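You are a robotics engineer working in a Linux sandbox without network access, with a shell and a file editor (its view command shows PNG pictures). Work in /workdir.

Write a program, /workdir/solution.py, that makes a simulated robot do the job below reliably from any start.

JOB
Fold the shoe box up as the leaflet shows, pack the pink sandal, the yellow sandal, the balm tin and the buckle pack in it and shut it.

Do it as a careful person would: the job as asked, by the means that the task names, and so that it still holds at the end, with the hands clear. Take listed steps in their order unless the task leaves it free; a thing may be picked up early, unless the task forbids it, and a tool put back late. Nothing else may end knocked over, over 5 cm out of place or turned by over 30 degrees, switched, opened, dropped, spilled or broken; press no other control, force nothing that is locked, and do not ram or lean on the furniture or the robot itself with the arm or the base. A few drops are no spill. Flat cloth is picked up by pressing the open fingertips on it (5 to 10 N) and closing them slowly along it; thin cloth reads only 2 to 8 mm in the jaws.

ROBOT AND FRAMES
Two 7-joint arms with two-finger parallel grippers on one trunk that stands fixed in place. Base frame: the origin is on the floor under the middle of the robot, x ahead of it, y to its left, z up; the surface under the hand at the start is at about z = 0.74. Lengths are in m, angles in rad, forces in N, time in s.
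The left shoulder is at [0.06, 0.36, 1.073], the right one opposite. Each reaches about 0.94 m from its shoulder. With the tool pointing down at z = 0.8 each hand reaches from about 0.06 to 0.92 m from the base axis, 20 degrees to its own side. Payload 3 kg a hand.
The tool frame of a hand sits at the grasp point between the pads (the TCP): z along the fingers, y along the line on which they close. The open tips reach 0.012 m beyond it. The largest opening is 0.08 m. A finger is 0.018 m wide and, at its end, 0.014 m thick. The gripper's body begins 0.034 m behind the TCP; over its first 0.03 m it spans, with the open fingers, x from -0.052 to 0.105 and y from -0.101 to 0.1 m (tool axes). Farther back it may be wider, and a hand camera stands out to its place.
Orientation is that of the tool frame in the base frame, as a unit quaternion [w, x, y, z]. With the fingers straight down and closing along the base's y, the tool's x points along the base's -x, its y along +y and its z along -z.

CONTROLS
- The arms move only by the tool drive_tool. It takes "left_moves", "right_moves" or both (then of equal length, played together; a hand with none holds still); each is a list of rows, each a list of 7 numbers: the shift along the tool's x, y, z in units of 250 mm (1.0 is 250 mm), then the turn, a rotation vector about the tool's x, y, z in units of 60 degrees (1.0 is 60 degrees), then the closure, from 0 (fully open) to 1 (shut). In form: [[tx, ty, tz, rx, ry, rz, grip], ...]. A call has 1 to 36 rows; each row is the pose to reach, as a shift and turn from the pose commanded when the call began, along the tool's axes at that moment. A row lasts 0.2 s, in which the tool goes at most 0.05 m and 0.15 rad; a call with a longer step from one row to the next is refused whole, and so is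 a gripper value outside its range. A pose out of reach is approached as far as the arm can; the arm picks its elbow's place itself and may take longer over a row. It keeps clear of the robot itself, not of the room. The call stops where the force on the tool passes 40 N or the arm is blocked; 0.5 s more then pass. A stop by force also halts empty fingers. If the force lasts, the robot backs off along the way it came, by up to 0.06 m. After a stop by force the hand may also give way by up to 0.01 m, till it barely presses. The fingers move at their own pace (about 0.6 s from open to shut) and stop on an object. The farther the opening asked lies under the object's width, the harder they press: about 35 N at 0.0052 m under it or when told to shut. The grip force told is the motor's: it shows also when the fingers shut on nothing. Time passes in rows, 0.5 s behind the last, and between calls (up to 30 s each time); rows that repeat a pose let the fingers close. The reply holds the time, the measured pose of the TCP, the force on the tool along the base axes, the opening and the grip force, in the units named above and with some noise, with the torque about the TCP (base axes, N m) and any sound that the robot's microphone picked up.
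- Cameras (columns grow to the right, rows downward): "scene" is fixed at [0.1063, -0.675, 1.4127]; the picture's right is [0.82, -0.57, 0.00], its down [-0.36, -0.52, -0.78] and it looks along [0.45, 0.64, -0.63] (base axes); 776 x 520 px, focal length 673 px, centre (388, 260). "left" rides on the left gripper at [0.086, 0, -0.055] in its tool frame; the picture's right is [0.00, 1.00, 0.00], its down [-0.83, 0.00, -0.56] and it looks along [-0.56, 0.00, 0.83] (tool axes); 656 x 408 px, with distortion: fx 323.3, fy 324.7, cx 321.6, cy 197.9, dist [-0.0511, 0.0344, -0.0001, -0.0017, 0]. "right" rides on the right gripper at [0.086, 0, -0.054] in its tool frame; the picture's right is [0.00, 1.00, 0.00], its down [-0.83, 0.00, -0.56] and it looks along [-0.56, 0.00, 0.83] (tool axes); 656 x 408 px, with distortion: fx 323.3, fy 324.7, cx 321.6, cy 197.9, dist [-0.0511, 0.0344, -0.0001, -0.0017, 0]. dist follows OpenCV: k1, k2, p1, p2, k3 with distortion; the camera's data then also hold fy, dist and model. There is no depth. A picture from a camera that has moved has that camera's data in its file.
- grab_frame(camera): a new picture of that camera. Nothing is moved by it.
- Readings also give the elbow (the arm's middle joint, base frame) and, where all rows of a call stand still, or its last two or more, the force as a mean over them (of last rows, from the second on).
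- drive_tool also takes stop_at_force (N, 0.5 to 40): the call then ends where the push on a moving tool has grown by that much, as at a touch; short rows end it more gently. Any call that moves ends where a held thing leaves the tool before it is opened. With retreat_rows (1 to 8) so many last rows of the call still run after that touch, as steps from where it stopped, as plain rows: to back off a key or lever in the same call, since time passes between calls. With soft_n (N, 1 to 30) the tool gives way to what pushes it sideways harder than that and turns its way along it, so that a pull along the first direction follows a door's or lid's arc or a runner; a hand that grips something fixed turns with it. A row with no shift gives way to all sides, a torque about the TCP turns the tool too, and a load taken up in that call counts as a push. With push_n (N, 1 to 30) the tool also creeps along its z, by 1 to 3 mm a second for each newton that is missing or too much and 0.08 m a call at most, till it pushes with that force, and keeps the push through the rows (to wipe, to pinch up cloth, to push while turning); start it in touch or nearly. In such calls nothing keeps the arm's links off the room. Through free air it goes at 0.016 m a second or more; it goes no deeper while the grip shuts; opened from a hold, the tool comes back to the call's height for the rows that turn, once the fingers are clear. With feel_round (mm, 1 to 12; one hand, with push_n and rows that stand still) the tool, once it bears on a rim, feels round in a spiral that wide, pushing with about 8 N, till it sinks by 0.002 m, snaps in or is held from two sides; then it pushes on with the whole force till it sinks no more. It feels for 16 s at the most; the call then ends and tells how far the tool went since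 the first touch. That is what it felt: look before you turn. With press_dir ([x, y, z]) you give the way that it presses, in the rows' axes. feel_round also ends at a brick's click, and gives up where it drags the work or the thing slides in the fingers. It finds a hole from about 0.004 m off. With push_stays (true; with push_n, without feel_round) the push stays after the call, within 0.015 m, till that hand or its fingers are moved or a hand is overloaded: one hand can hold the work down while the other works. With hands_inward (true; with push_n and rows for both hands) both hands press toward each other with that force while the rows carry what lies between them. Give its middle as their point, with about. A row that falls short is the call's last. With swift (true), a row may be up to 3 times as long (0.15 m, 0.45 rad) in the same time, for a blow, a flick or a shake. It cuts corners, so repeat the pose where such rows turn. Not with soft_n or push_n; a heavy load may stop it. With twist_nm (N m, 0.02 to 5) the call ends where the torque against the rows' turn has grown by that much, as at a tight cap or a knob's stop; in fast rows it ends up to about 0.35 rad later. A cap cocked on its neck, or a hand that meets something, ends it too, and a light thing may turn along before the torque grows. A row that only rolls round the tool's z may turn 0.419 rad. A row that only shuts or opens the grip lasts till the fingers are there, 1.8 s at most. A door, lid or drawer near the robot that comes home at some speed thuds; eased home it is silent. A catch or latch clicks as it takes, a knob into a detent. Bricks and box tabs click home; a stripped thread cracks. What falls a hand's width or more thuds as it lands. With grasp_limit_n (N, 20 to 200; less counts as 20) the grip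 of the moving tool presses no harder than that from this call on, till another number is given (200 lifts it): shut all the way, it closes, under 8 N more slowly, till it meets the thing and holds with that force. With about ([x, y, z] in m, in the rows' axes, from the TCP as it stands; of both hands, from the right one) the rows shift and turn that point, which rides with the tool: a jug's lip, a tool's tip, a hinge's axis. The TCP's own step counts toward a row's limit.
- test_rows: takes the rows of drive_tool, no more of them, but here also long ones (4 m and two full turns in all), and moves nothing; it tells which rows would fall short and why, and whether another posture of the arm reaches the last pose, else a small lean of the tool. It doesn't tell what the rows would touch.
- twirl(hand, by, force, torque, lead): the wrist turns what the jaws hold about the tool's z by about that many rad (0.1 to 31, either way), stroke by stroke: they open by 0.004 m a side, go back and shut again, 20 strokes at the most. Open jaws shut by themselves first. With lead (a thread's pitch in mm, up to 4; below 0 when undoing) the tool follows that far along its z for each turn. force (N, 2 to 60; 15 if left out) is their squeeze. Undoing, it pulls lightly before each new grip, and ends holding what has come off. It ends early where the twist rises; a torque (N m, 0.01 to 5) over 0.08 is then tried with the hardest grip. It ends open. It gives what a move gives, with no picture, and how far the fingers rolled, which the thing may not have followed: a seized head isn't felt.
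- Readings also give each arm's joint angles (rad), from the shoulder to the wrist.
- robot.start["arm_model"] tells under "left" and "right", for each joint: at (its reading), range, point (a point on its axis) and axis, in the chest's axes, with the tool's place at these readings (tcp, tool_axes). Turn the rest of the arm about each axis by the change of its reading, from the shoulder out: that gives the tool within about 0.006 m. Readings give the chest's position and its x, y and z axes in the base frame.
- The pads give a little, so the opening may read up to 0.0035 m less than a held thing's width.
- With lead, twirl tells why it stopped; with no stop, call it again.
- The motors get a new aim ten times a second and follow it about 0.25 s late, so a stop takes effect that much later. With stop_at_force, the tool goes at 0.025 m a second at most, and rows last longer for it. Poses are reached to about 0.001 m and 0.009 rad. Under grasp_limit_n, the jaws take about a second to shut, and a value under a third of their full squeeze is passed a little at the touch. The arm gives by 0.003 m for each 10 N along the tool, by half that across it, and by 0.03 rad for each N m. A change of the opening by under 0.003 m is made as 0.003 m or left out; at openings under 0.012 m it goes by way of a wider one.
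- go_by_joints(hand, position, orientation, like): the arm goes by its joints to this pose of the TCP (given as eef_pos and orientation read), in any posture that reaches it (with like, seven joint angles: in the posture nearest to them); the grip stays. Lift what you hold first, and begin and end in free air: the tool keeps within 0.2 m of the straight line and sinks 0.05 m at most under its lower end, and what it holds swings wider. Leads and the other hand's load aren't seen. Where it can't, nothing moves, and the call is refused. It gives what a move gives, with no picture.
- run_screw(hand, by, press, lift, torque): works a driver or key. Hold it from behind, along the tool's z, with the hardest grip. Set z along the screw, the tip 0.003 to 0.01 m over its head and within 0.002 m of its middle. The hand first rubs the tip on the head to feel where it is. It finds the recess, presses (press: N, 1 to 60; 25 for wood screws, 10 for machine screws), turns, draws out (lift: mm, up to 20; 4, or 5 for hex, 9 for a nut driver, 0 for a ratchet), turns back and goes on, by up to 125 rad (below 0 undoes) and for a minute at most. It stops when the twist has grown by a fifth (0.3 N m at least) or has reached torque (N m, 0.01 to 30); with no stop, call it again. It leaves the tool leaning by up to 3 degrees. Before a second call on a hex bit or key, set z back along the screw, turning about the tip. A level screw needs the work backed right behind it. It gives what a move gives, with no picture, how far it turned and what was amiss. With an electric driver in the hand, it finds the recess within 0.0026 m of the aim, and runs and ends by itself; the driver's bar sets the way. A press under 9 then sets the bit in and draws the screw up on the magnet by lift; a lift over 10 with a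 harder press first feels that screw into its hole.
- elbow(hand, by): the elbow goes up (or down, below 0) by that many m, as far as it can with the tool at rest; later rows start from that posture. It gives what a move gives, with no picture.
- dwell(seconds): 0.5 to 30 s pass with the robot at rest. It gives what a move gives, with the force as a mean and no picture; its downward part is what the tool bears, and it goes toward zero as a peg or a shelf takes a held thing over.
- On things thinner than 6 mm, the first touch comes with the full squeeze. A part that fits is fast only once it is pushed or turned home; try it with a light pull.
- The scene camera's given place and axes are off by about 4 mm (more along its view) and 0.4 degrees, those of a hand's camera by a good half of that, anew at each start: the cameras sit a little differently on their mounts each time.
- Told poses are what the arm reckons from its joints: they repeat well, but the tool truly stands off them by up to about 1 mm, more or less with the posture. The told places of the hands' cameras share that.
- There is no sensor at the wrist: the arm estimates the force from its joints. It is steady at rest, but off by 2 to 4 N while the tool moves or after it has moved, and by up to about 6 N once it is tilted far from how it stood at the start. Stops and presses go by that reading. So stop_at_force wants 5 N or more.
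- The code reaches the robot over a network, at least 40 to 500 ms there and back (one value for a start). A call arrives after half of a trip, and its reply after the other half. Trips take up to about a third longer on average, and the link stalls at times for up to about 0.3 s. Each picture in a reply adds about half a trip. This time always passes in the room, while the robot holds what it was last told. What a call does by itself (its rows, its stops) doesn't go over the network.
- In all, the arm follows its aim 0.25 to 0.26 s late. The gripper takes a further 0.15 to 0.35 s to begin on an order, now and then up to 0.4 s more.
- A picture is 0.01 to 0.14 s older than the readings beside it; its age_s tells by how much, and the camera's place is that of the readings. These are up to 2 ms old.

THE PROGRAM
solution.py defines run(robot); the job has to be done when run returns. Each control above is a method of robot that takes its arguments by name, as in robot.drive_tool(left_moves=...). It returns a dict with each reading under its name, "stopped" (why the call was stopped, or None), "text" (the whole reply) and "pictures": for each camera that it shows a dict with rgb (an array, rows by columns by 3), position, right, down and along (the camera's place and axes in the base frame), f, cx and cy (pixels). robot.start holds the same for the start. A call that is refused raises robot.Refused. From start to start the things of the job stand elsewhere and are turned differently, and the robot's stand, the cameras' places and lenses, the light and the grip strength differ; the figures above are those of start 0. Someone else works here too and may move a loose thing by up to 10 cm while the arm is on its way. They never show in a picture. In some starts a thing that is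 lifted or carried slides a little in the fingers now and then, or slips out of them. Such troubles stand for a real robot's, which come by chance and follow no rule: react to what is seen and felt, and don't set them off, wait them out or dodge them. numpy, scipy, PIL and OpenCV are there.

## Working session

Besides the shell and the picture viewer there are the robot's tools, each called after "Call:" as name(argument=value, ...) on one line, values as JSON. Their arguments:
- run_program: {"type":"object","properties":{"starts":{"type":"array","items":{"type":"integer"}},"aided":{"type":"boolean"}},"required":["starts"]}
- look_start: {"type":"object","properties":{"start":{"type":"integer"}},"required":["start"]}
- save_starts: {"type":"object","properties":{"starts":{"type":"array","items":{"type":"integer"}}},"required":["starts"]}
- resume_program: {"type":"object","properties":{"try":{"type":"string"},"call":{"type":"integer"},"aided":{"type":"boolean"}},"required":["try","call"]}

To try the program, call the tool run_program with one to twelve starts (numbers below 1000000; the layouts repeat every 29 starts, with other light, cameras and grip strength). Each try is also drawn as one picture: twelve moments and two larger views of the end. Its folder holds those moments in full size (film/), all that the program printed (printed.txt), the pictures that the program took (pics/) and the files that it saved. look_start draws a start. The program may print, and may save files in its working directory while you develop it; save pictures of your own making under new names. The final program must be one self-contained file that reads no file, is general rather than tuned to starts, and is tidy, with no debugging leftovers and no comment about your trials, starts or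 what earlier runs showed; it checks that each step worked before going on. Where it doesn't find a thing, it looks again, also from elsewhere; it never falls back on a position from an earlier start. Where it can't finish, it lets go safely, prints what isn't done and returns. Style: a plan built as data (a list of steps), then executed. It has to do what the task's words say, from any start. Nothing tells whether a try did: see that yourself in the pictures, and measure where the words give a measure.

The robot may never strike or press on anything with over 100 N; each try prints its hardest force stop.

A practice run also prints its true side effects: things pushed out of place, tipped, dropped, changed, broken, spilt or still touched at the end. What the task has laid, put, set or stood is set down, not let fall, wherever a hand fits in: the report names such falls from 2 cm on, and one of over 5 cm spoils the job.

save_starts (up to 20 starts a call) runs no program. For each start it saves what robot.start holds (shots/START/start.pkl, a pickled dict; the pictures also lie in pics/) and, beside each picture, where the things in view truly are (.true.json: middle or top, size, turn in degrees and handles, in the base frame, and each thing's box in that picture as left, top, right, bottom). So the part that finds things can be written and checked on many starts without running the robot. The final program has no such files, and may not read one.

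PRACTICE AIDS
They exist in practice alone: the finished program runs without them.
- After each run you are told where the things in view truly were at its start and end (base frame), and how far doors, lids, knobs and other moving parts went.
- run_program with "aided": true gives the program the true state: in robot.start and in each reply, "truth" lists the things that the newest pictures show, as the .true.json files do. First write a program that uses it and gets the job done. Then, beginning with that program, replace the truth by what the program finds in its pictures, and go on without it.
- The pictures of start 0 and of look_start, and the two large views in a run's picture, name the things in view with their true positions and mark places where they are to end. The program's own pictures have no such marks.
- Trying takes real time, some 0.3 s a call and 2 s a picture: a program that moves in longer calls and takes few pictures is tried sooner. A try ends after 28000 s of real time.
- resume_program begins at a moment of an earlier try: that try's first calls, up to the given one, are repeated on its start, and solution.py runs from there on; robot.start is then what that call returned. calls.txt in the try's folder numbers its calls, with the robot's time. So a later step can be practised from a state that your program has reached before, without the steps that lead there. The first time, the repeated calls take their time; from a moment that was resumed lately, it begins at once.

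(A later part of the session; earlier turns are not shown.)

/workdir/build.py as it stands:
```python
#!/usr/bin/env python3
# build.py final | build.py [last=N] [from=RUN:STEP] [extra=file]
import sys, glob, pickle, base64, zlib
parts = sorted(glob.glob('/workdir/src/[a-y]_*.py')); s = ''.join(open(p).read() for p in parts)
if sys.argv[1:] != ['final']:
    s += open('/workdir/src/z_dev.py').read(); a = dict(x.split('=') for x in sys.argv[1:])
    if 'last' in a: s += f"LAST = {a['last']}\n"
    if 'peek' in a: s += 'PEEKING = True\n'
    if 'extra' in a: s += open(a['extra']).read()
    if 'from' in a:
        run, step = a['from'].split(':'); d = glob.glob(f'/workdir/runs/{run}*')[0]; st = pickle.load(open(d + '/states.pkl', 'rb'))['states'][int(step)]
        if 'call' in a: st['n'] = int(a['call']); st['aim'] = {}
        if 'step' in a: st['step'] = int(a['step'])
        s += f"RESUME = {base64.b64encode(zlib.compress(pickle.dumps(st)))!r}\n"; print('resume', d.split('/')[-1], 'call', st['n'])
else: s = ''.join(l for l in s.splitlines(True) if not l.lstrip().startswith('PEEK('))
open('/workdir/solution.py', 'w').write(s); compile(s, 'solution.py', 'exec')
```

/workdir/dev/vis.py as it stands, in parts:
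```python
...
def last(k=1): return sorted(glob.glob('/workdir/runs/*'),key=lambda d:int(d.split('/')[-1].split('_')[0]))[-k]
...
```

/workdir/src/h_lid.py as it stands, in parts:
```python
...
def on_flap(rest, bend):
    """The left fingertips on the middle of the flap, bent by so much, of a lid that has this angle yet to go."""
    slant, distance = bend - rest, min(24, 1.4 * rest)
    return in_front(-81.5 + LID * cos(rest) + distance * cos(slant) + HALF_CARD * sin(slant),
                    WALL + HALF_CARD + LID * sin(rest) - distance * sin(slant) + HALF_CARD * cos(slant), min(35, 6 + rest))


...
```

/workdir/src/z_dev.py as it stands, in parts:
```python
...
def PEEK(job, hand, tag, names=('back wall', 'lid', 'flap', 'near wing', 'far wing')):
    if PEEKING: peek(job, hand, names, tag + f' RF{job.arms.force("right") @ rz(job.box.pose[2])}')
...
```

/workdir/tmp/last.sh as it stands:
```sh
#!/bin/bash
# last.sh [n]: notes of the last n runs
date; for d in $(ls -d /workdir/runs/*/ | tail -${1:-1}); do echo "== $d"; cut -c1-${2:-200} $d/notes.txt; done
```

```bash
cd /workdir; tmp/last.sh
```

```text
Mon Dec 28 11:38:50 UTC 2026
== /workdir/runs/065_start16/
27 @438 0s fail
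   440 look0 d[0.3 0.3] 0.1 err [ 0.5 -1.8] -0.3
   452 look1 d[-1.9  8.7] -0.3 err [ 0.6 -0.2] -0.7 bw=48(51) lid=55(49) fla=50(44)
28 @452 939s shut the lid
   454 look3 d[-0.2 -1.2] -0.0 err [ 0.4 -1.4] -0.7 bw=51(51) lid=48(49) fla=50(44)
   459 peek4 pushed RF[-2.6 -0.5  1.5] at [-0.3 96.6 42.2] F[-1.3  3.3 -1.7] g61.7 box [-0.4 -0.6] tilt 0 bw=64.8 lid=54.4 fla=None nw=97.8 fw=97.6
   461 peek5 astride RF[-0.9 -3.8  3.4] at [-0.3 97.1 42.3] F[-1.4  5.4 -1.7] g61.7 box [-0.4  0.4] tilt 0 bw=90.3 lid=53.3 fla=44.4 nw=97.8 fw=97.6
   464 peek6 rest 32.5 RF[-2.3 -1.9 11.2] at [ -0.5 154.  144.3] F[-1.2  2.6 -2.2] g61.7 box [-0.4 12.4] tilt 0 bw=82.3 lid=62.1 fla=44.4 nw=94.3 fw=94.5
   466 peek7 rest 27.6 RF[-1.  -0.3  2.1] at [  0.   83.5 128.3] F[-3.6  3.6 -0.8] g61.7 box [-1.4 11.4] tilt 0 bw=83.5 lid=66.3 fla=60.0 nw=95.9 fw=94.5
   468 peek8 rest 28.7 RF[-1.4 -4.2  2.2] at [  0.2  81.3 106.5] F[-4.8  5.3  2.5] g59.1 box [-0.4  2.4] tilt 0 bw=84.9 lid=72.3 fla=69.1 nw=95.9 fw=94.5
   470 peek9 rest 29.4 RF[-1.6 -4.7  1.5] at [  0.9  75.4 106.7] F[-2.8 11.5  4.8] g59.1 box [0.6 0.4] tilt 0 bw=84.7 lid=71.4 fla=88.4 nw=95.9 fw=94.5
   472 peek10 rest 23.3 RF[ 1.1 -5.3  1.8] at [ 1.  76.8 96.4] F[-2.8  7.4  2.1] g58.7 box [-1.4 -0.6] tilt 0 bw=86.0 lid=79.2 fla=53.1 nw=95.9 fw=94.5
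   474 peek11 rest 17.6 RF[-1.8 -5.4  4. ] at [ 0.2 76.  82.9] F[-0.8  3.3  0.3] g58.7 box [-1.4  0.4] tilt 0 bw=88.0 lid=84.0 fla=51.4 nw=95.9 fw=94.5
   476 peek12 rest 11.9 RF[ 1.1 -2.9  3.3] at [-0.1 76.9 75.8] F[-2.9  2.9  1.1] g58.7 box [-2.4  0.4] tilt 0 bw=90.1 lid=85.1 fla=45.8 nw=95.9 fw=94.5
   478 peek13 rest 12.5 RF[ 0.6 -2.8  3.9] at [ -0.4 151.9 108.1] F[-0.7  1.4 -1.7] g58.7 box [-2.4  1.4] tilt 0 bw=89.9 lid=77.8 fla=45.8 nw=95.9 fw=94.5
   481 peek14 rest 3.1 RF[-1.4 -5.5 14. ] at [ -0.5 151.6 108.2] F[-0.8  1.4 -1.7] g58.7 box [-2.4  1.4] tilt 0 bw=90.5 lid=86.4 fla=31.3 nw=95.9 fw=94.5
   486 look15 d[-2.2 -8.2] -0.5 err [ 0.3 -1.6] -0.2 bw=53(52) lid=53(52) fla=50(40)
>> shut the lid: the lid has sprung open
   489 look17 d[ 0.1 -0.2] -0.0 err [ 0.4 -1.8] -0.2 bw=49(52) lid=55(52) fla=50(40)
   493 peek18 pushed RF[-0.9  0.4  2.7] at [-0.6 96.3 41.8] F[-2.1  2.3 -0.1] g60.1 box [-0.4 -1.2] tilt 0 bw=62.5 lid=56.7 fla=None nw=95.9 fw=94.5
   495 peek19 astride RF[-0.2 -3.4  2.1] at [-0.5 96.9 41.9] F[-2.   4.1 -0.1] g60.1 box [-0.4 -0.2] tilt 0 bw=89.6 lid=54.4 fla=40.9 nw=95.9 fw=94.5
   498 peek20 rest 34.1 RF[-2.2 -1.8 13.3] at [ -0.4 153.5 144.3] F[-0.8  3.8 -1.2] g60.1 box [-0.4 11.8] tilt 0 bw=81.9 lid=61.9 fla=40.9 nw=92.2 fw=92.1
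   500 peek21 rest 30.0 RF[-1.6  0.8  5.4] at [ -0.1  81.5 132.3] F[-1.2  4.6 -0.8] g60.1 box [-0.4 11.8] tilt 0 bw=83.0 lid=64.6 fla=62.8 nw=95.4 fw=92.8
   502 peek22 rest 29.9 RF[-0.1 -3.   2.2] at [  0.3  80.  112.3] F[-0.2  6.4  1.6] g59.7 box [0.6 2.8] tilt 0 bw=84.4 lid=70.1 fla=69.1 nw=95.4 fw=92.8
   504 peek23 rest 31.0 RF[-1.1 -6.2  3. ] at [  0.8  73.5 109.5] F[-1.3  9.7  2.1] g59.7 box [0.6 0.8] tilt 0 bw=84.3 lid=69.8 fla=92.5 nw=95.4 fw=92.8
   506 peek24 rest 24.8 RF[ 0.1 -7.6  4.1] at [ 1.  76.1 99.2] F[-1.1  7.1  1.8] g60.1 box [-0.4 -0.2] tilt 0 bw=85.0 lid=72.8 fla=94.6 nw=95.4 fw=92.8
   508 peek25 rest 19.6 RF[ 1.9 -6.9  3.2] at [ 1.6 77.5 87. ] F[-2.   9.5  0.1] g60.1 box [-0.4 -0.2] tilt 0 bw=85.6 lid=76.7 fla=100.6 nw=95.4 fw=92.8
   510 peek26 rest 14.8 RF[-1.3 -7.2  6.5] at [ 0.1 77.9 77.2] F[-0.3  8.2 -0.4] g60.1 box [-0.4 -0.2] tilt 0 bw=86.2 lid=80.4 fla=104.4 nw=95.4 fw=92.8
   512 peek27 rest 14.2 RF[ 0.7 -1.9  4.8] at [ -0.9 151.4 108. ] F[-0.   0.6 -2. ] g60.1 box [-0.4  2.8] tilt 0 bw=86.2 lid=80.5 fla=91.7 nw=95.4 fw=92.8
   515 peek28 rest -1.4 RF[ 1.5 -2.3  5.1] at [ -0.8 151.3 107.9] F[-0.5  0.7 -1.3] g60.1 box [-0.4  2.8] tilt 0 bw=87.6 lid=94.4 fla=85.3 nw=95.4 fw=92.8
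   520 look29 d[0.  4.7] 0.1 err [0.4 1.9] -0.1 wt=82(83) bw=86(88) lid=96(94) fla=67(85)
END
```

View /workdir/runs/065_start16/film.png

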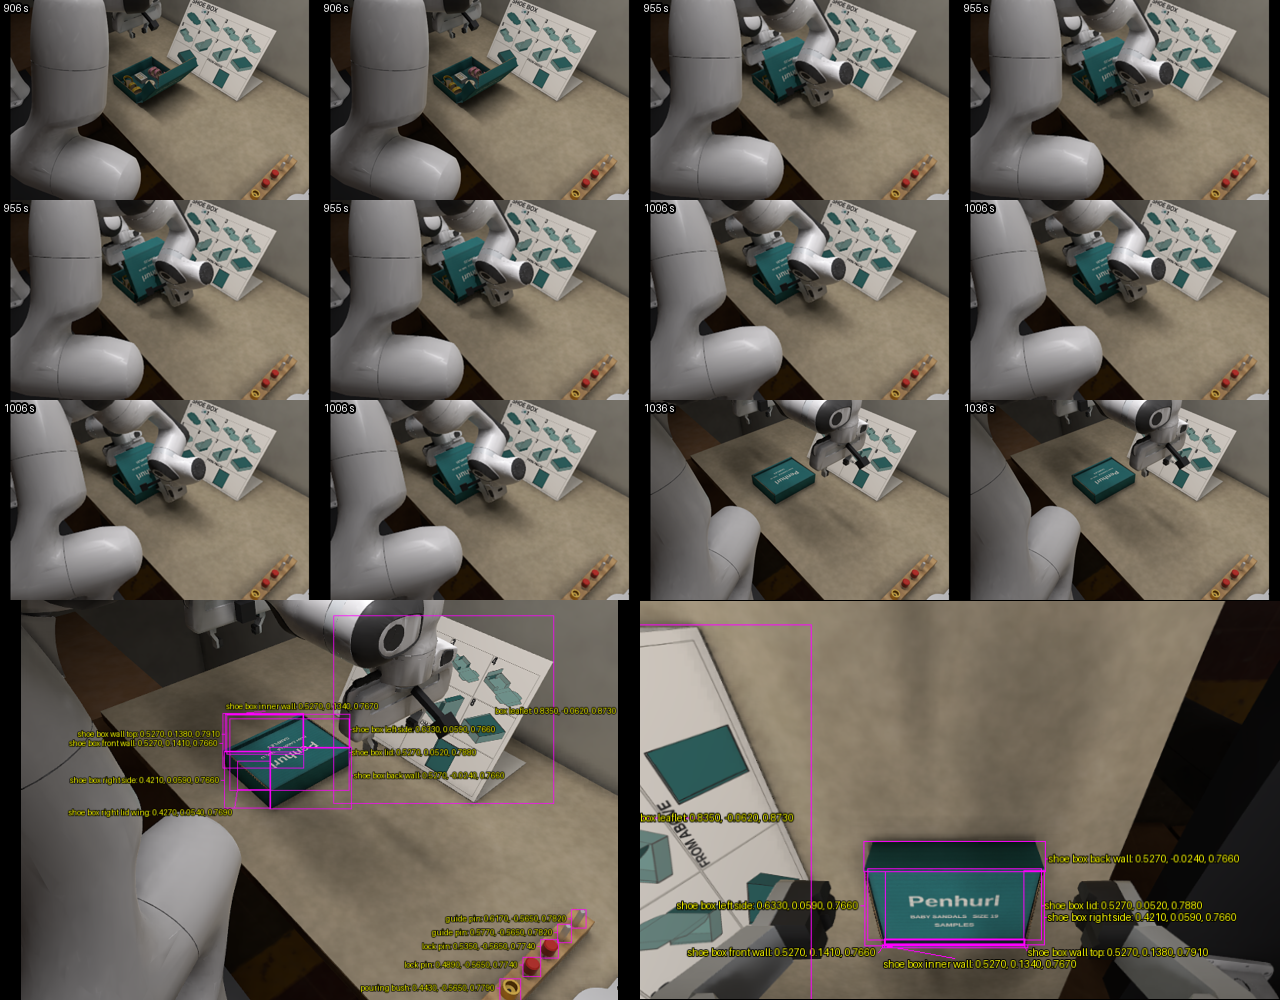

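```bash
cd /workdir; sed -i 's/min(24, 1.4 \* rest)/min(29, 1.4 * rest)/' src/h_lid.py
./build.py
```

```text
(no output)
```

Call:
run_program(starts=[0,5,21,10], aided=true)

```text
start 0: the program ran to its end; ended at 390 s after 224 calls; force stops 0; side effects: none; picture: runs/066_start0/film.png
truly, at the start (base frame, m): shoe box middle [0.447, 0.064, 0.741], turned 169.0 degrees; pink sandal middle [0.397, 0.386, 0.76], turned -42.0 degrees; shoe box inside top [0.446, 0.062, 0.743], turned 169.0 degrees; yellow sandal middle [0.722, -0.261, 0.76], turned -149.0 degrees; balm tin middle [0.563, 0.371, 0.75], turned 171.0 degrees; buckle pack middle [0.401, -0.319, 0.751], turned -111.0 degrees; shoe box left lid wing middle [0.523, -0.166, 0.741], turned to 0.0 degrees (shut 90.0, open 0.0); shoe box left back ear middle [0.554, -0.065, 0.741], turned to 0.0 degrees (shut 90.0, open 0.0); box leaflet middle [0.723, 0.062, 0.873], turned -89.0 degrees; shoe box inner wall middle [0.479, 0.222, 0.741], turned to -0.0 degrees (shut 90.0, open 0.0); shoe box wall top middle [0.473, 0.196, 0.741], turned to -0.0 degrees (shut 90.0, open 0.0); shoe box front wall middle [0.468, 0.168, 0.741], turned to -0.0 degrees (shut 90.0, open 0.0); shoe box left side middle [0.575, 0.038, 0.741], turned to 0.0 degrees (shut 90.0, open 0.0); shoe box left front ear middle [0.596, 0.143, 0.741], turned to -0.0 degrees (shut 90.0, open 0.0); shoe box right front ear middle [0.34, 0.196, 0.741], turned to -0.0 degrees (shut 90.0, open 0.0); shoe box lid middle [0.406, -0.139, 0.741], turned to 0.0 degrees (shut 90.0, open 0.0)
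truly, at the end (base frame, m): shoe box middle [0.42, 0.08, 0.742], turned 176.0 degrees; pink sandal middle [0.399, 0.412, 0.76], turned 0.0 degrees; shoe box inside top [0.419, 0.078, 0.743], turned 176.0 degrees; yellow sandal middle [0.722, -0.261, 0.76], turned -149.0 degrees; buckle pack middle [0.344, -0.377, 0.751], turned -106.0 degrees; shoe box inner wall middle [0.431, 0.241, 0.742], turned to -0.0 degrees (shut 90.0, open 0.0); shoe box lid flap middle [0.398, -0.223, 0.741], turned to 0.0 degrees (shut 90.0, open 0.0); shoe box wall top middle [0.429, 0.214, 0.742], turned to -0.0 degrees (shut 90.0, open 0.0); shoe box front wall middle [0.427, 0.186, 0.742], turned to 0.0 degrees (shut 90.0, open 0.0); shoe box lid middle [0.405, -0.127, 0.741], turned to 0.0 degrees (shut 90.0, open 0.0); shoe box left lid wing middle [0.525, -0.139, 0.742], turned to 0.0 degrees (shut 90.0, open 0.0); shoe box right lid wing middle [0.284, -0.121, 0.742], turned to 0.0 degrees (shut 90.0, open 0.0); shoe box right front ear middle [0.297, 0.196, 0.742], turned to 0.0 degrees (shut 90.0, open 0.0); shoe box left front ear middle [0.558, 0.178, 0.742], turned to 0.0 degrees (shut 90.0, open 0.0); shoe box back wall middle [0.412, -0.026, 0.742], turned to -0.0 degrees (shut 90.0, open 0.0); shoe box right side middle [0.289, 0.089, 0.742], turned to 0.0 degrees (shut 90.0, open 0.0)
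truly, parts that move: shoe box left lid wing turns from 90 (shut) to 0 (open) degrees: 0 at the start, 0 to 0 on the way, 0 at the end; shoe box left back ear turns from 90 (shut) to 0 (open) degrees: 0 at the start, 0 to 0 on the way, 0 at the end; shoe box inner wall turns from 90 (shut) to 0 (open) degrees: -0 at the start, -0 to -0 on the way, -0 at the end; shoe box wall top turns from 90 (shut) to 0 (open) degrees: -0 at the start, -0 to -0 on the way, -0 at the end; shoe box front wall turns from 90 (shut) to 0 (open) degrees: -0 at the start, -0 to -0 on the way, 0 at the end; shoe box left side turns from 90 (shut) to 0 (open) degrees: 0 at the start, 0 to 0 on the way, 0 at the end; shoe box left front ear turns from 90 (shut) to 0 (open) degrees: -0 at the start, -0 to -0 on the way, 0 at the end; shoe box right front ear turns from 90 (shut) to 0 (open) degrees: -0 at the start, -0 to -0 on the way, 0 at the end
FAILED in step 2, 5 troubles, 337s real

start 5: the program ran to its end; ended at 180 s after 88 calls; force stops 3, the hardest at 40 N; side effects: none; picture: runs/066_start5/film.png
truly, at the start (base frame, m): shoe box middle [0.437, 0.092, 0.741], turned 151.0 degrees; pink sandal middle [0.351, 0.378, 0.76], turned 91.0 degrees; shoe box inside top [0.436, 0.09, 0.743], turned 151.0 degrees; yellow sandal middle [0.302, -0.383, 0.76], turned 53.0 degrees; balm tin middle [0.429, 0.372, 0.75], turned 76.0 degrees; buckle pack middle [0.476, -0.248, 0.751], turned -82.0 degrees; box leaflet middle [0.771, -0.071, 0.873], turned -98.0 degrees; shoe box left back ear middle [0.501, -0.064, 0.741], turned to 0.0 degrees (shut 90.0, open 0.0); shoe box inner wall middle [0.514, 0.234, 0.741], turned to -0.0 degrees (shut 90.0,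 open 0.0); shoe box left lid wing middle [0.442, -0.151, 0.741], turned to 0.0 degrees (shut 90.0, open 0.0); shoe box wall top middle [0.501, 0.21, 0.741], turned to -0.0 degrees (shut 90.0, open 0.0); shoe box left side middle [0.552, 0.029, 0.741], turned to 0.0 degrees (shut 90.0, open 0.0); shoe box front wall middle [0.488, 0.185, 0.741], turned to -0.0 degrees (shut 90.0, open 0.0); shoe box left front ear middle [0.603, 0.123, 0.741], turned to -0.0 degrees (shut 90.0, open 0.0); shoe box right front ear middle [0.373, 0.249, 0.741], turned to -0.0 degrees (shut 90.0, open 0.0); shoe box back wall middle [0.386, -0.001, 0.741], turned to -0.0 degrees (shut 90.0, open 0.0)
truly, at the end (base frame, m): shoe box middle [0.485, 0.077, 0.742], turned 163.0 degrees; pink sandal middle [0.351, 0.378, 0.76], turned 91.0 degrees; shoe box inside top [0.484, 0.076, 0.743], turned 163.0 degrees; yellow sandal middle [0.302, -0.383, 0.76], turned 53.0 degrees; balm tin middle [0.429, 0.372, 0.75], turned 76.0 degrees; buckle pack middle [0.512, -0.315, 0.751], turned -83.0 degrees; shoe box inner wall middle [0.532, 0.232, 0.742], turned to -0.0 degrees (shut 90.0, open 0.0); shoe box wall top middle [0.524, 0.206, 0.742], turned to -0.0 degrees (shut 90.0, open 0.0); shoe box lid flap middle [0.396, -0.213, 0.741], turned to 0.0 degrees (shut 90.0, open 0.0); shoe box front wall middle [0.516, 0.179, 0.742], turned to 0.0 degrees (shut 90.0, open 0.0); shoe box lid middle [0.424, -0.121, 0.741], turned to 0.0 degrees (shut 90.0, open 0.0); shoe box right front ear middle [0.391, 0.218, 0.742], turned to 0.0 degrees (shut 90.0, open 0.0); shoe box right lid wing middle [0.307, -0.089, 0.742], turned to 0.0 degrees (shut 90.0, open 0.0); shoe box left front ear middle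 [0.641, 0.142, 0.742], turned to 0.0 degrees (shut 90.0, open 0.0); shoe box left lid wing middle [0.539, -0.159, 0.742], turned to 0.0 degrees (shut 90.0, open 0.0); shoe box back wall middle [0.454, -0.024, 0.742], turned to -0.0 degrees (shut 90.0, open 0.0)
truly, parts that move: shoe box left back ear turns from 90 (shut) to 0 (open) degrees: 0 at the start, 0 to 0.1 on the way, 0.1 at the end; shoe box inner wall turns from 90 (shut) to 0 (open) degrees: -0 at the start, -0 to -0 on the way, -0 at the end; shoe box left lid wing turns from 90 (shut) to 0 (open) degrees: 0 at the start, 0 to 0 on the way, 0 at the end; shoe box wall top turns from 90 (shut) to 0 (open) degrees: -0 at the start, -0 to -0 on the way, -0 at the end; shoe box left side turns from 90 (shut) to 0 (open) degrees: 0 at the start, 0 to 0 on the way, 0 at the end; shoe box front wall turns from 90 (shut) to 0 (open) degrees: -0 at the start, -0 to -0 on the way, 0 at the end; shoe box left front ear turns from 90 (shut) to 0 (open) degrees: -0 at the start, -0 to -0 on the way, 0 at the end; shoe box right front ear turns from 90 (shut) to 0 (open) degrees: -0 at the start, -0 to -0 on the way, 0 at the end
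FAILED in step 2, 4 troubles, 161s real

start 21: the program ran to its end; ended at 295 s after 180 calls; force stops 3, the hardest at 40 N; side effects: none; picture: runs/066_start21/film.png
truly, at the start (base frame, m): shoe box middle [0.343, 0.026, 0.741], turned -176.0 degrees; pink sandal middle [0.406, 0.333, 0.76], turned 70.0 degrees; shoe box inside top [0.343, 0.024, 0.743], turned -176.0 degrees; yellow sandal middle [0.489, -0.4, 0.76], turned 79.0 degrees; balm tin middle [0.612, 0.285, 0.75], turned -44.0 degrees; buckle pack middle [0.389, -0.369, 0.751], turned 1.0 degrees; shoe box left lid wing middle [0.478, -0.176, 0.741], turned to 0.0 degrees (shut 90.0, open 0.0); shoe box left back ear middle [0.481, -0.07, 0.741], turned to 0.0 degrees (shut 90.0, open 0.0); box leaflet middle [0.683, -0.011, 0.873], turned -101.0 degrees; shoe box lid flap middle [0.364, -0.277, 0.741], turned to 0.0 degrees (shut 90.0, open 0.0); shoe box lid middle [0.357, -0.181, 0.741], turned to 0.0 degrees (shut 90.0, open 0.0); shoe box left front ear middle [0.467, 0.142, 0.741], turned to -0.0 degrees (shut 90.0, open 0.0); shoe box back wall middle [0.351, -0.08, 0.741], turned to -0.0 degrees (shut 90.0, open 0.0); shoe box left side middle [0.474, 0.035, 0.741], turned to 0.0 degrees (shut 90.0, open 0.0); shoe box right lid wing middle [0.237, -0.192, 0.741], turned to 0.0 degrees (shut 90.0, open 0.0); guide pin middle [0.517, -0.565, 0.782], turned -90.0 degrees
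truly, at the end (base frame, m): shoe box middle [0.375, 0.081, 0.742], turned 179.0 degrees; pink sandal middle [0.462, 0.353, 0.76], turned 91.0 degrees; shoe box inside top [0.375, 0.079, 0.743], turned 179.0 degrees; balm tin middle [0.612, 0.285, 0.75], turned -44.0 degrees; buckle pack middle [0.322, -0.399, 0.751], turned 1.0 degrees; shoe box inner wall middle [0.378, 0.242, 0.742], turned to -0.0 degrees (shut 90.0, open 0.0); shoe box wall top middle [0.378, 0.215, 0.742], turned to -0.0 degrees (shut 90.0, open 0.0); shoe box lid flap middle [0.368, -0.223, 0.741], turned to 0.0 degrees (shut 90.0, open 0.0); shoe box front wall middle [0.377, 0.187, 0.742], turned to 0.0 degrees (shut 90.0, open 0.0); shoe box lid middle [0.37, -0.127, 0.741], turned to 0.0 degrees (shut 90.0, open 0.0); shoe box right lid wing middle [0.249, -0.127, 0.742], turned to 0.0 degrees (shut 90.0, open 0.0); shoe box left front ear middle [0.508, 0.185, 0.742], turned to 0.0 degrees (shut 90.0, open 0.0); shoe box left lid wing middle [0.491, -0.133, 0.742], turned to 0.0 degrees (shut 90.0, open 0.0); shoe box right front ear middle [0.246, 0.191, 0.742], turned to 0.0 degrees (shut 90.0, open 0.0); shoe box back wall middle [0.372, -0.026, 0.741], turned to -0.0 degrees (shut 90.0, open 0.0); shoe box left side middle [0.506, 0.078, 0.742], turned to 0.0 degrees (shut 90.0, open 0.0)
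truly, parts that move: shoe box left lid wing turns from 90 (shut) to 0 (open) degrees: 0 at the start, 0 to 0 on the way, 0 at the end; shoe box left back ear turns from 90 (shut) to 0 (open) degrees: 0 at the start, 0 to 0 on the way, 0 at the end; shoe box lid flap turns from 90 (shut) to 0 (open) degrees: 0 at the start, 0 to 0 on the way, 0 at the end; shoe box lid turns from 90 (shut) to 0 (open) degrees: 0 at the start, 0 to 0 on the way, 0 at the end; shoe box left front ear turns from 90 (shut) to 0 (open) degrees: -0 at the start, -0 to -0 on the way, 0 at the end; shoe box back wall turns from 90 (shut) to 0 (open) degrees: -0 at the start, -0 to -0 on the way, -0 at the end; shoe box left side turns from 90 (shut) to 0 (open) degrees: 0 at the start, 0 to 0 on the way, 0 at the end; shoe box right lid wing turns from 90 (shut) to 0 (open) degrees: 0 at the start, 0 to 0 on the way, 0 at the end
FAILED in step 3, 8 troubles, 253s real

start 10: the program ran to its end; ended at 294 s after 187 calls; force stops 1, the hardest at 40 N; side effects: none; picture: runs/066_start10/film.png
truly, at the start (base frame, m): shoe box middle [0.586, 0.103, 0.741], turned 156.0 degrees; pink sandal middle [0.843, 0.347, 0.76], turned -110.0 degrees; shoe box inside top [0.585, 0.102, 0.743], turned 156.0 degrees; yellow sandal middle [0.531, -0.304, 0.76], turned -78.0 degrees; balm tin middle [0.609, 0.344, 0.75], turned 147.0 degrees; buckle pack middle [0.729, -0.2, 0.751], turned -45.0 degrees; shoe box right front ear middle [0.51, 0.255, 0.741], turned to -0.0 degrees (shut 90.0, open 0.0); shoe box right side middle [0.466, 0.157, 0.741], turned to 0.0 degrees (shut 90.0, open 0.0); shoe box front wall middle [0.629, 0.2, 0.741], turned to -0.0 degrees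 (shut 90.0, open 0.0); shoe box wall top middle [0.641, 0.226, 0.741], turned to -0.0 degrees (shut 90.0, open 0.0); shoe box inner wall middle [0.652, 0.251, 0.741], turned to -0.0 degrees (shut 90.0, open 0.0); shoe box right back ear middle [0.423, 0.06, 0.741], turned to 0.0 degrees (shut 90.0, open 0.0); shoe box left lid wing middle [0.611, -0.138, 0.741], turned to 0.0 degrees (shut 90.0, open 0.0); shoe box left back ear middle [0.663, -0.047, 0.741], turned to 0.0 degrees (shut 90.0, open 0.0); shoe box back wall middle [0.543, 0.006, 0.741], turned to -0.0 degrees (shut 90.0, open 0.0); shoe box left front ear middle [0.749, 0.148, 0.741], turned to -0.0 degrees (shut 90.0, open 0.0)
truly, at the end (base frame, m): shoe box middle [0.589, 0.08, 0.742], turned 174.0 degrees; shoe box inside top [0.589, 0.078, 0.743], turned 174.0 degrees; yellow sandal middle [0.501, -0.34, 0.76], turned -78.0 degrees; balm tin middle [0.668, 0.341, 0.75], turned 147.0 degrees; buckle pack middle [0.752, -0.256, 0.751], turned -44.0 degrees; shoe box inner wall middle [0.605, 0.241, 0.742], turned to -0.0 degrees (shut 90.0, open 0.0); shoe box lid flap middle [0.56, -0.223, 0.741], turned to 0.0 degrees (shut 90.0, open 0.0); shoe box wall top middle [0.603, 0.213, 0.742], turned to -0.0 degrees (shut 90.0, open 0.0); shoe box front wall middle [0.6, 0.186, 0.742], turned to 0.0 degrees (shut 90.0, open 0.0); shoe box lid middle [0.569, -0.126, 0.742], turned to -0.0 degrees (shut 90.0, open 0.0); shoe box right lid wing middle [0.449, -0.118, 0.742], turned to 0.0 degrees (shut 90.0, open 0.0); shoe box left lid wing middle [0.689, -0.141, 0.742], turned to 0.0 degrees (shut 90.0, open 0.0); shoe box left front ear middle [0.73, 0.174, 0.742], turned to 0.0 degrees (shut 90.0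, open 0.0); shoe box right front ear middle [0.47, 0.2, 0.742], turned to 0.0 degrees (shut 90.0, open 0.0); shoe box back wall middle [0.579, -0.026, 0.742], turned to 0.0 degrees (shut 90.0, open 0.0); shoe box left side middle [0.72, 0.067, 0.742], turned to 0.0 degrees (shut 90.0, open 0.0)
truly, parts that move: shoe box right front ear turns from 90 (shut) to 0 (open) degrees: -0 at the start, -0 to -0 on the way, 0 at the end; shoe box right side turns from 90 (shut) to 0 (open) degrees: 0 at the start, 0 to 0 on the way, 0 at the end; shoe box front wall turns from 90 (shut) to 0 (open) degrees: -0 at the start, -0 to -0 on the way, 0 at the end; shoe box wall top turns from 90 (shut) to 0 (open) degrees: -0 at the start, -0 to -0 on the way, -0 at the end; shoe box inner wall turns from 90 (shut) to 0 (open) degrees: -0 at the start, -0 to -0 on the way, -0 at the end; shoe box right back ear turns from 90 (shut) to 0 (open) degrees: 0 at the start, 0 to 0 on the way, 0 at the end; shoe box left lid wing turns from 90 (shut) to 0 (open) degrees: 0 at the start, 0 to 0 on the way, 0 at the end; shoe box left back ear turns from 90 (shut) to 0 (open) degrees: 0 at the start, 0 to 0 on the way, 0 at the end
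FAILED in step 2, 4 troubles, 269s real
```

```bash
cd /workdir; for d in $(ls -d runs/*/ | tail -4); do echo "== $d"; grep -E '^>>|^ +!|box \[|FAILED|END|Error' $d/notes.txt | cut -c1-170; done
```

```text
== runs/066_start0/
   box [446.7  64.5 -11.4] work [420.  80.   0.] edge 248 margin 2
>> make room for folding: the buckle pack is not in the jaws
>> square the blank up: the blank does not slide into place
>> square the blank up: the blank does not slide into place
>> square the blank up: the blank does not slide into place
>> square the blank up: the blank does not slide into place
FAILED
== runs/066_start10/
   box [585.5 102.4 -24. ] work [584.  80.   0.] edge 400 margin 14
>> square the blank up: the blank does not slide into place
>> square the blank up: the blank does not slide into place
>> square the blank up: the blank does not slide into place
   ! 185 square_up:884 stopped in row 2 (left hand): the force on the tool passed its limit at 40 N (the readings are from after the stop); the commanded pose is now the 
>> square the blank up: stopped in row 2 (left hand): the force on the tool passed its limit at 40 N (the readings are from after the stop); the commanded pose is now the
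FAILED
== runs/066_start21/
   box [342.6  26.3   4. ] work [374.  80.  -2.] edge 198 margin 6
>> make room for folding: the buckle pack is not in the jaws
   ! 71 square_up:884 stopped in row 3 (left hand): the force on the tool passed its limit at 40 N (the readings are from after the stop); the commanded pose is now the m
>> square the blank up: stopped in row 3 (left hand): the force on the tool passed its limit at 40 N (the readings are from after the stop); the commanded pose is now the
   ! 86 square_up:884 stopped in row 2 (left hand): the force on the tool passed its limit at 40 N (the readings are from after the stop); the commanded pose is now the m
>> square the blank up: stopped in row 2 (left hand): the force on the tool passed its limit at 40 N (the readings are from after the stop); the commanded pose is now the
   ! 92 square_up:884 stopped in row 2 (left hand): the force on the tool passed its limit at 40 N (the readings are from after the stop); the commanded pose is now the m
>> square the blank up: stopped in row 2 (left hand): the force on the tool passed its limit at 40 N (the readings are from after the stop); the commanded pose is now the
   ! 135 lift_edge:973 left hand out of reach, approached as far as the arm can: row 4 (row 4: the arm would meet the other arm; short by 0.019 m and 0.0 rad)
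>> prise up the near side: a pose is out of reach
   ! 136 withdraw:837 right hand out of reach, approached as far as the arm can: row 3 (row 3: the arm would meet the robot's body; short by 0.031 m and 0.0 rad)
   ! 137 withdraw:839 right hand out of reach, approached as far as the arm can: row 1 (row 1: the arm would meet the robot's body; short by 0.039 m and 0.0 rad)
   ! 143 lift_edge:973 left hand out of reach, approached as far as the arm can: row 4 (row 4: the arm would meet the other arm; short by 0.014 m and 0.0 rad)
>> prise up the near side: a pose is out of reach
   ! 144 withdraw:837 right hand out of reach, approached as far as the arm can: row 2 (row 2: the arm would meet the robot's body; short by 0.006 m and 0.0 rad)
   ! 145 withdraw:839 right hand out of reach, approached as far as the arm can: row 1 (row 1: the arm would meet the robot's body; short by 0.023 m and 0.0 rad)
   ! 160 lift_edge:973 left hand out of reach, approached as far as the arm can: row 4 (row 4: the arm would meet the other arm; short by 0.013 m and 0.0 rad)
>> prise up the near side: a pose is out of reach
   ! 161 withdraw:837 right hand out of reach, approached as far as the arm can: row 2 (row 2: the arm would meet the other arm; short by 0.021 m and 0.0 rad)
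   ! 162 withdraw:839 right hand out of reach, approached as far as the arm can: row 1 (row 1: the arm would meet the other arm; short by 0.03 m and 0.0 rad)
   ! 177 lift_edge:973 left hand out of reach, approached as far as the arm can: row 4 (row 4: the arm would meet the other arm; short by 0.013 m and 0.0 rad)
>> prise up the near side: a pose is out of reach
   ! 178 withdraw:837 right hand out of reach, approached as far as the arm can: row 2 (row 2: the arm would meet the robot's body; short by 0.028 m and 0.0 rad)
   ! 179 withdraw:839 right hand out of reach, approached as far as the arm can: row 1 (row 1: the arm would meet the robot's body; short by 0.035 m and 0.0 rad)
FAILED
== runs/066_start5/
   box [436.3  91.  -28.7] work [478.  80.  -6.] edge 250 margin 12
   ! 26 square_up:886 stopped in row 12 (left hand): the force on the tool passed its limit at 40 N (the readings are from after the stop); the commanded pose is now the 
>> square the blank up: stopped in row 12 (left hand): the force on the tool passed its limit at 40 N (the readings are from after the stop); the commanded pose is now th
   ! 33 square_up:886 stopped in row 18 (left hand): the force on the tool passed its limit at 40 N (the readings are from after the stop); the commanded pose is now the 
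>> square the blank up: stopped in row 18 (left hand): the force on the tool passed its limit at 40 N (the readings are from after the stop); the commanded pose is now th
   ! 40 square_up:886 stopped in row 13 (left hand): the force on the tool passed its limit at 40 N (the readings are from after the stop); the commanded pose is now the 
>> square the blank up: stopped in row 13 (left hand): the force on the tool passed its limit at 40 N (the readings are from after the stop); the commanded pose is now th
>> square the blank up: the blank does not slide into place
FAILED
```

```bash
cd /workdir; for s in 0 10 5; do echo == $s; grep -E "look[0-9]" runs/066_start$s/notes.txt | head -9; grep -E "square_up:88[456]" runs/066_start$s/log.txt | head -9 | cut -d'|' -f1,2; done; grep -E "pick:|pic " runs/066_start0/log.txt | head -22 | cut -c1-150;  grep -E "pick:" runs/066_start21/log.txt | head -12 | cut -c1-150
```

```text
== 0
   42 look14 d[ 0.3 -0.3] -0.1 err [-0.1  0.1] -0.5
   49 look15 d[12.  -7.8] -8.5 err [-0.   0.2] 0.5
   51 look17 d[ 0.2 -0.1] -0.1 err [0.2 0.1] 0.4
   58 look18 d[ 4.7 -3.9] -7.5 err [-0.3  0.1] -0.5
   60 look20 d[0.7 0.1] -0.1 err [0.3 0.2] -0.6
   67 look21 d[ 1.8 -1.5] -6.9 err [0.7 0.6] 0.1
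   69 look23 d[ 0.3 -0. ] -0.1 err [1.  0.6] -0.0
   76 look24 d[ 0.3 -1.2] -6.6 err [0.2 0.8] 0.4
   78 look26 d[ 0.3 -0.2] -0.1 err [0.5 0.6] 0.3
44 89s square_up:884 | l [-0.2 -40.1 14.9] F[-4.9 -0.8 15.3] g79.4 
45 93s square_up:886 | l [-20. -31.6 15. ] F[-1.9 -4. 16.2] g79.9 
53 106s square_up:884 | l [-0. -41.2 14.8] F[-5.6 4.1 16.9] g79.7 
54 109s square_up:886 | l [-4.9 -36.2 15.1] F[0.5 -5.2 14.1] g79.0 
62 122s square_up:884 | l [0.5 -41.4 14.8] F[-4.4 3. 14.6] g79.7 
63 124s square_up:886 | l [-0. -38.8 14.9] F[-4.1 -2. 16.8] g79.4 
71 137s square_up:884 | l [0.2 -40.8 14.8] F[-5.4 3.3 16.5] g79.9 
72 139s square_up:886 | l [2.8 -40. 14.9] F[-8.3 0.9 19.7] g79.6 
80 152s square_up:884 | l [0.5 -40.8 15. ] F[-4.6 2.4 15.5] g79.9 
== 10
   45 look15 d[-0.3  0.1] 0.1 err [-0.5 -0.7] 0.1
   52 look16 d[8.5 7.6] -16.8 err [-0.1 -1.5] 0.2
   54 look18 d[0.1 0.2] 0.1 err [-0.  -1.4] 0.3
   61 look19 d[9.4 1.3] -13.0 err [-0.5 -0.8] -0.0
   63 look21 d[-0.6 -0.4] 0.1 err [-1.1 -1.2] 0.1
   70 look22 d[ 9.  -0.2] -11.3 err [ 0.3 -1.2] -0.3
   72 look24 d[-0.5 -0.1] 0.1 err [-0.2 -1.3] -0.2
   79 look25 d[ 8.9 -1.1] -10.1 err [ 0.1 -1.1] -0.1
   81 look27 d[-0.4 -0.3] 0.1 err [-0.4 -1.3] 0.0
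47 79s square_up:884 | l [0.9 -39.6 14.9] F[-6. 2.4 15. ] g79.6 
48 83s square_up:886 | l [24.2 -58.4 14.9] F[-7.4 -1.6 14.7] g79.6 
56 94s square_up:884 | l [0.5 -39.8 15.1] F[-3.9 -1.3 14.4] g79.6 
57 97s square_up:886 | l [5.8 -49.6 14.9] F[-5.5 0.1 13.7] g79.6 
65 109s square_up:884 | l [1.1 -40.9 15. ] F[-5.7 1.5 15. ] g79.6 
66 112s square_up:886 | l [-0.1 -43.1 14.7] F[-6.5 -0.3 16.1] g79.6 
74 124s square_up:884 | l [0.2 -40.5 14.8] F[-5. 2.1 16.1] g79.6 
75 126s square_up:886 | l [-0.7 -41.3 14.8] F[-7.8 0.6 16.8] g79.9 
83 138s square_up:884 | l [0.4 -40.9 14.8] F[-5. 2.6 15.8] g79.6 
== 5
   23 look9 d[-0.8  0. ] 0.1 err [-0.9 -1.2] 0.4
   30 look10 d[ 6.8 -1.2] 1.0 err [-0.9 -0.4] 0.4
   37 look11 d[31.4  6.5] 3.1 err [-0.8 -1.2] 0.5
   44 look12 d[5.3 1.5] 1.1 err [-0.5 -0.8] -0.4
   51 look13 d[ 6.2 -3. ] -15.9 err [ 0.1 -0.6] 0.1
   53 look15 d[-0.8  0.6] 0.1 err [-0.6 -0. ] 0.2
   60 look16 d[ 7.2 -3. ] -14.5 err [ 0.1 -0.8] -0.5
   62 look18 d[-1.   0.6] 0.1 err [-0.9 -0.1] -0.3
   69 look19 d[ 8.  -2.9] -13.3 err [-0.1 -0.8] -0.3
25 52s square_up:884 | l [0. -40.6 15. ] F[-3.9 2.5 14.5] g80.2 
26 55s square_up:886 | l [13.4 -42.7 15.5] F[-1.4 -0.9 0.2] g80.2 
#    ! 26 square_up:886 stopped in row 12 (left hand): the force on the tool passed its limit at 40 N (the readings are from after the stop); the commanded pose is now the me
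32 68s square_up:884 | l [-0.1 -39.8 15.2] F[-4.1 2. 15.3] g79.8 
33 72s square_up:886 | l [44.8 -30.4 15.3] F[0.4 0.2 -0.5] g80.2 
#    ! 33 square_up:886 stopped in row 18 (left hand): the force on the tool passed its limit at 40 N (the readings are from after the stop); the commanded pose is now the me
39 86s square_up:884 | l [0.6 -40.1 15.4] F[-5.8 2. 16.4] g79.8 
40 89s square_up:886 | l [9.4 -38.2 15.3] F[0.3 0.5 0.6] g80.2 
#    ! 40 square_up:886 stopped in row 13 (left hand): the force on the tool passed its limit at 40 N (the readings are from after the stop); the commanded pose is now the me
3 pic 0 left
4 pic 1 right
6 pic 2 left
7 pic 3 right
9 pic 4 left
10 pic 5 right
12 pic 6 left
13 26s pick:1319 | l [-108.9 307.4 119.4] F[-1.6 0.5 1.5] g79.9 | r [1.2 -280.1 189.7] F[1.5 1.8 -0.1] g79.9
14 pic 7 left
15 28s pick:1327 | l [-109.4 301.7 20.4] F[-1.5 -0.1 0. ] g68.0 | r [1. -280. 189.8] F[-0. 1.6 0.1] g79.9
16 31s pick:1328 | l [-109.3 301.8 20.5] F[-1.6 0.2 2.9] g37.8 | r [1.1 -280.1 189.7] F[0. 1.3 0.1] g79.9
21 pic 8 left
23 pic 9 right
24 47s pick:1319 | l [-111. 331.5 199.4] F[-1.1 -0.5 -2.4] g79.7 | r [31.7 -384.5 119.1] F[1.6 0.7 1. ] g79.9
25 pic 10 right
26 50s pick:1327 | l [-111.2 331.6 199.4] F[-2. 0.5 -0.7] g79.7 | r [31.7 -384.4 19.6] F[1.7 0.1 1.1] g54.0
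27 53s pick:1328 | l [-111. 331.4 199.3] F[-1.7 0.3 -0.7] g79.7 | r [31.8 -384.5 19.6] F[2. 0. 0.9] g0.5
31 pic 11 right
32 65s pick:1319 | l [-0. 159.9 149.1] F[-1.1 0.9 -0.7] g79.7 | r [62.5 -462.2 119.3] F[-0.1 0.6 0.9] g79.9
33 pic 12 right
34 67s pick:1327 | l [-0.1 160. 149.2] F[-1.3 -0.4 -0.3] g79.7 | r [63. -463.3 19.2] F[-0.1 0.5 0.2] g55.4
35 69s pick:1328 | l [-0.1 159.9 149.1] F[-1.3 -0.4 -0.3] g79.7 | r [63.4 -463. 19.2] F[0.3 0.9 -0.4] g32.9
13 25s pick:1319 | l [83.2 303.9 119.9] F[0.2 -0.4 -0.7] g80.0 | r [-3.3 -283.9 189.7] F[-0.6 0.8 2. ] g80.0
15 27s pick:1327 | l [84.6 301. 20.4] F[-0.6 -0.2 0.1] g68.0 | r [-3.4 -284. 189.7] F[-0.4 1.1 2.4] g80.0
16 29s pick:1328 | l [84.7 301. 19.9] F[0. -1. 1.] g36.9 | r [-3.3 -283.9 189.7] F[-0.3 1.1 2.3] g80.0
24 44s pick:1319 | l [144.2 317. 200.1] F[-0.1 -0.2 -0.9] g80.0 | r [17.6 -395.3 119.9] F[-0.9 -0. 0.6] g80.0
26 47s pick:1327 | l [144.3 317.1 200.1] F[0.2 -0.4 -0.4] g80.0 | r [17. -395. 19.1] F[-1.1 1. 0.6] g54.0
27 49s pick:1328 | l [144.3 317. 200.1] F[0.1 -0.5 -0.4] g80.0 | r [16.9 -395.1 19.3] F[-1. 0.9 0.7] g0.0
41 73s pick:1319 | l [241.7 336.9 379.3] F[0.8 0.2 -0.3] g80.0 | r [-51.1 -395. 120.5] F[0.1 0.4 -0.2] g80.0
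43 75s pick:1327 | l [241.7 336.9 379.3] F[0.2 -0.1 -0.5] g80.0 | r [-52.7 -394.2 20.6] F[0.8 1.7 1.7] g53.6
44 77s pick:1328 | l [241.7 336.8 379.3] F[0.1 -0.1 -0.4] g80.0 | r [-52.6 -394.3 20.6] F[0.8 1.4 1.6] g33.1
```

```bash
cd /workdir; awk '($1>=66 && $1<=72) || ($1>=84 && $1<=86) || ($1>=128 && $1<=137)' runs/066_start21/log.txt | cut -c1-200; grep -A3 "^71 " runs/066_start21/log.txt | cut -c1-420; grep -A4 "^26 " runs/066_start5/log.txt | cut -c1-420; grep -E "look[0-9]" runs/066_start21/notes.txt | head -14; grep -A2 "^45 " runs/066_start0/log.txt | cut -c1-400
```

```text
66 pic 23 left
67 pic 24 right
68 119s square_up:881 | l [-0.2 -40.8 110.7] F[-0.2 -0.4 0.6] g80.0 | r [-0.3 -339.9 150.5] F[-1.1 1.4 2.2] g79.6
69 pic 25 right
70 121s square_up:883 | l [0.1 -41.1 18.6] F[0.2 -0.6 0.1] g80.0 | r [-0.2 -339.7 150.4] F[-1.2 1. 2.5] g79.6
71 122s square_up:884 | l [-0.4 -41.6 15.5] F[-0.2 -0.1 -0.7] g80.0 | r [-0.1 -339.7 150.4] F[-1.1 1.3 2.7] g79.6
72 124s withdraw:837 | l [-0.3 -41.3 109.8] F[1.1 -0.8 0.3] g80.0 | r [-0.1 -339.6 150.4] F[-1.1 1.2 2.2] g79.6
84 pic 29 right
85 147s square_up:883 | l [-0. -40.6 17.9] F[-0.6 -0. -0.6] g80.0 | r [-0.7 -340. 150.7] F[-0.4 1.8 -0.7] g79.6
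86 148s square_up:884 | l [-0.1 -40.8 15.1] F[0.6 -0.8 0.3] g80.0 | r [-0.6 -340. 150.7] F[-0.4 1. -0.7] g79.6
128 217s square_up:888 | l [-0.3 160. 150.5] F[-1.2 -0.5 -0.7] g80.0 | r [-0.1 -280.4 149.6] F[1.4 0.4 0. ] g79.6
129 pic 41 left
130 pic 42 right
131 220s hold:813 | l [-0. 159.5 150.6] F[0.1 -0.2 -1. ] g80.0 | r [-1.7 -45.7 109.2] F[0.6 0.4 0.7] g69.7
132 pic 43 left
133 222s hold:819 | l [0.1 159.2 150.6] F[0.3 0.2 -1. ] g80.0 | r [0.8 -47.1 18.2] F[-1.2 0.8 1.4] g69.7
134 224s hold:820 | l [-0.1 159.1 150.8] F[0.3 0.1 -0.5] g80.0 | r [0.3 -45.6 16.5] F[-3.9 -2.8 20.3] g69.7
135 226s lift_edge:973 | l [-68.6 99.4 128.2] F[0.9 1.1 0.5] g80.0 | r [0.8 -45.2 16.5] F[-4. -3.1 22.5] g69.7
136 227s withdraw:837 | l [-67.9 99.9 128.4] F[0.3 0.8 0.4] g80.0 | r [0.5 -44.4 71. ] F[0.4 1. -0.4] g69.7
137 228s withdraw:839 | l [-67.9 99.9 128.4] F[0.3 0.8 0.5] g80.0 | r [0.5 -44.4 71. ] F[0.1 1.2 -0.3] g69.7
71 122s square_up:884 | l [-0.4 -41.6 15.5] F[-0.2 -0.1 -0.7] g80.0 | r [-0.1 -339.7 150.4] F[-1.1 1.3 2.7] g79.6
   ! stopped in row 3 (left hand): the force on the tool passed its limit at 40 N (the readings are from after the stop); the commanded pose is now the measured one
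#    ! 71 square_up:884 stopped in row 3 (left hand): the force on the tool passed its limit at 40 N (the readings are from after the stop); the commanded pose is now the mea
# >> square the blank up: stopped in row 3 (left hand): the force on the tool passed its limit at 40 N (the readings are from after the stop); the commanded pose is now the measured one
26 55s square_up:886 | l [13.4 -42.7 15.5] F[-1.4 -0.9 0.2] g80.2 | r [0.3 -340.1 150.3] F[1.7 -3.1 1.4] g79.8
   ! stopped in row 12 (left hand): the force on the tool passed its limit at 40 N (the readings are from after the stop); the commanded pose is now the measured one
#    ! 26 square_up:886 stopped in row 12 (left hand): the force on the tool passed its limit at 40 N (the readings are from after the stop); the commanded pose is now the me
# >> square the blank up: stopped in row 12 (left hand): the force on the tool passed its limit at 40 N (the readings are from after the stop); the commanded pose is now the measured one
27 56s withdraw:837 | l [13.4 -42.7 110.4] F[0.9 -0.3 -1.1] g80.2 | r [0.3 -340.1 150.3] F[1.8 -3.3 1.4] g79.8
   51 look19 d[ 0.2 -0.2] -0.0 err [-0.2  0. ] -0.0
   58 look20 d[ -5.1 -22.1] 3.6 err [-0.8  0.1] -0.4
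   60 look22 d[ 0.1 -0.2] 0.0 err [-0.8 -0.1] -0.4
   67 look23 d[-1.3 -8.7] 2.4 err [-0.6  0.4] 0.4
   69 look25 d[ 0.  -0.1] -0.0 err [-0.6  0.3] 0.3
   75 look26 d[-0.1  0. ] 0.0 err [-0.7  0.3] 0.3
   82 look27 d[-1.  -4.4] 1.6 err [-1.1  0.6] -0.4
   84 look29 d[-0.   0.1] 0.0 err [-1.1  0.8] -0.4
   90 look30 d[-0.2  0. ] 0.0 err [-0.3  0.8] -0.3
   96 look31 d[0. 0.] -0.0 err [-0.2  0.8] -0.4
   103 look32 d[-0.6 -2.6] 1.3 err [-0.7  0.4] 0.3
   105 look34 d[-0.3 -0.2] -0.0 err [-1.   0.2] 0.3
   112 look35 d[-0.3 -2.3] 1.1 err [-0.3  0.7] 0.1
   114 look37 d[-0.1 -0.2] 0.0 err [-0.4  0.5] 0.1
45 93s square_up:886 | l [-20. -31.6 15. ] F[-1.9 -4. 16.2] g79.9 | r [-1. -339.7 150.5] F[0.1 1. 0.2] g79.9
46 94s square_up:888 | l [-0.5 -39.4 102.1] F[-0.8 0.6 -0.8] g79.7 | r [-41.3 -348.6 150.1] F[0.2 1.7 0. ] g79.9
47 98s square_up:888 | l [0.5 160.2 149.1] F[-1.3 -0.7 0.1] g79.7 | r [-0.7 -279.8 150. ] F[1.4 -0.3 0.1] g79.9
```

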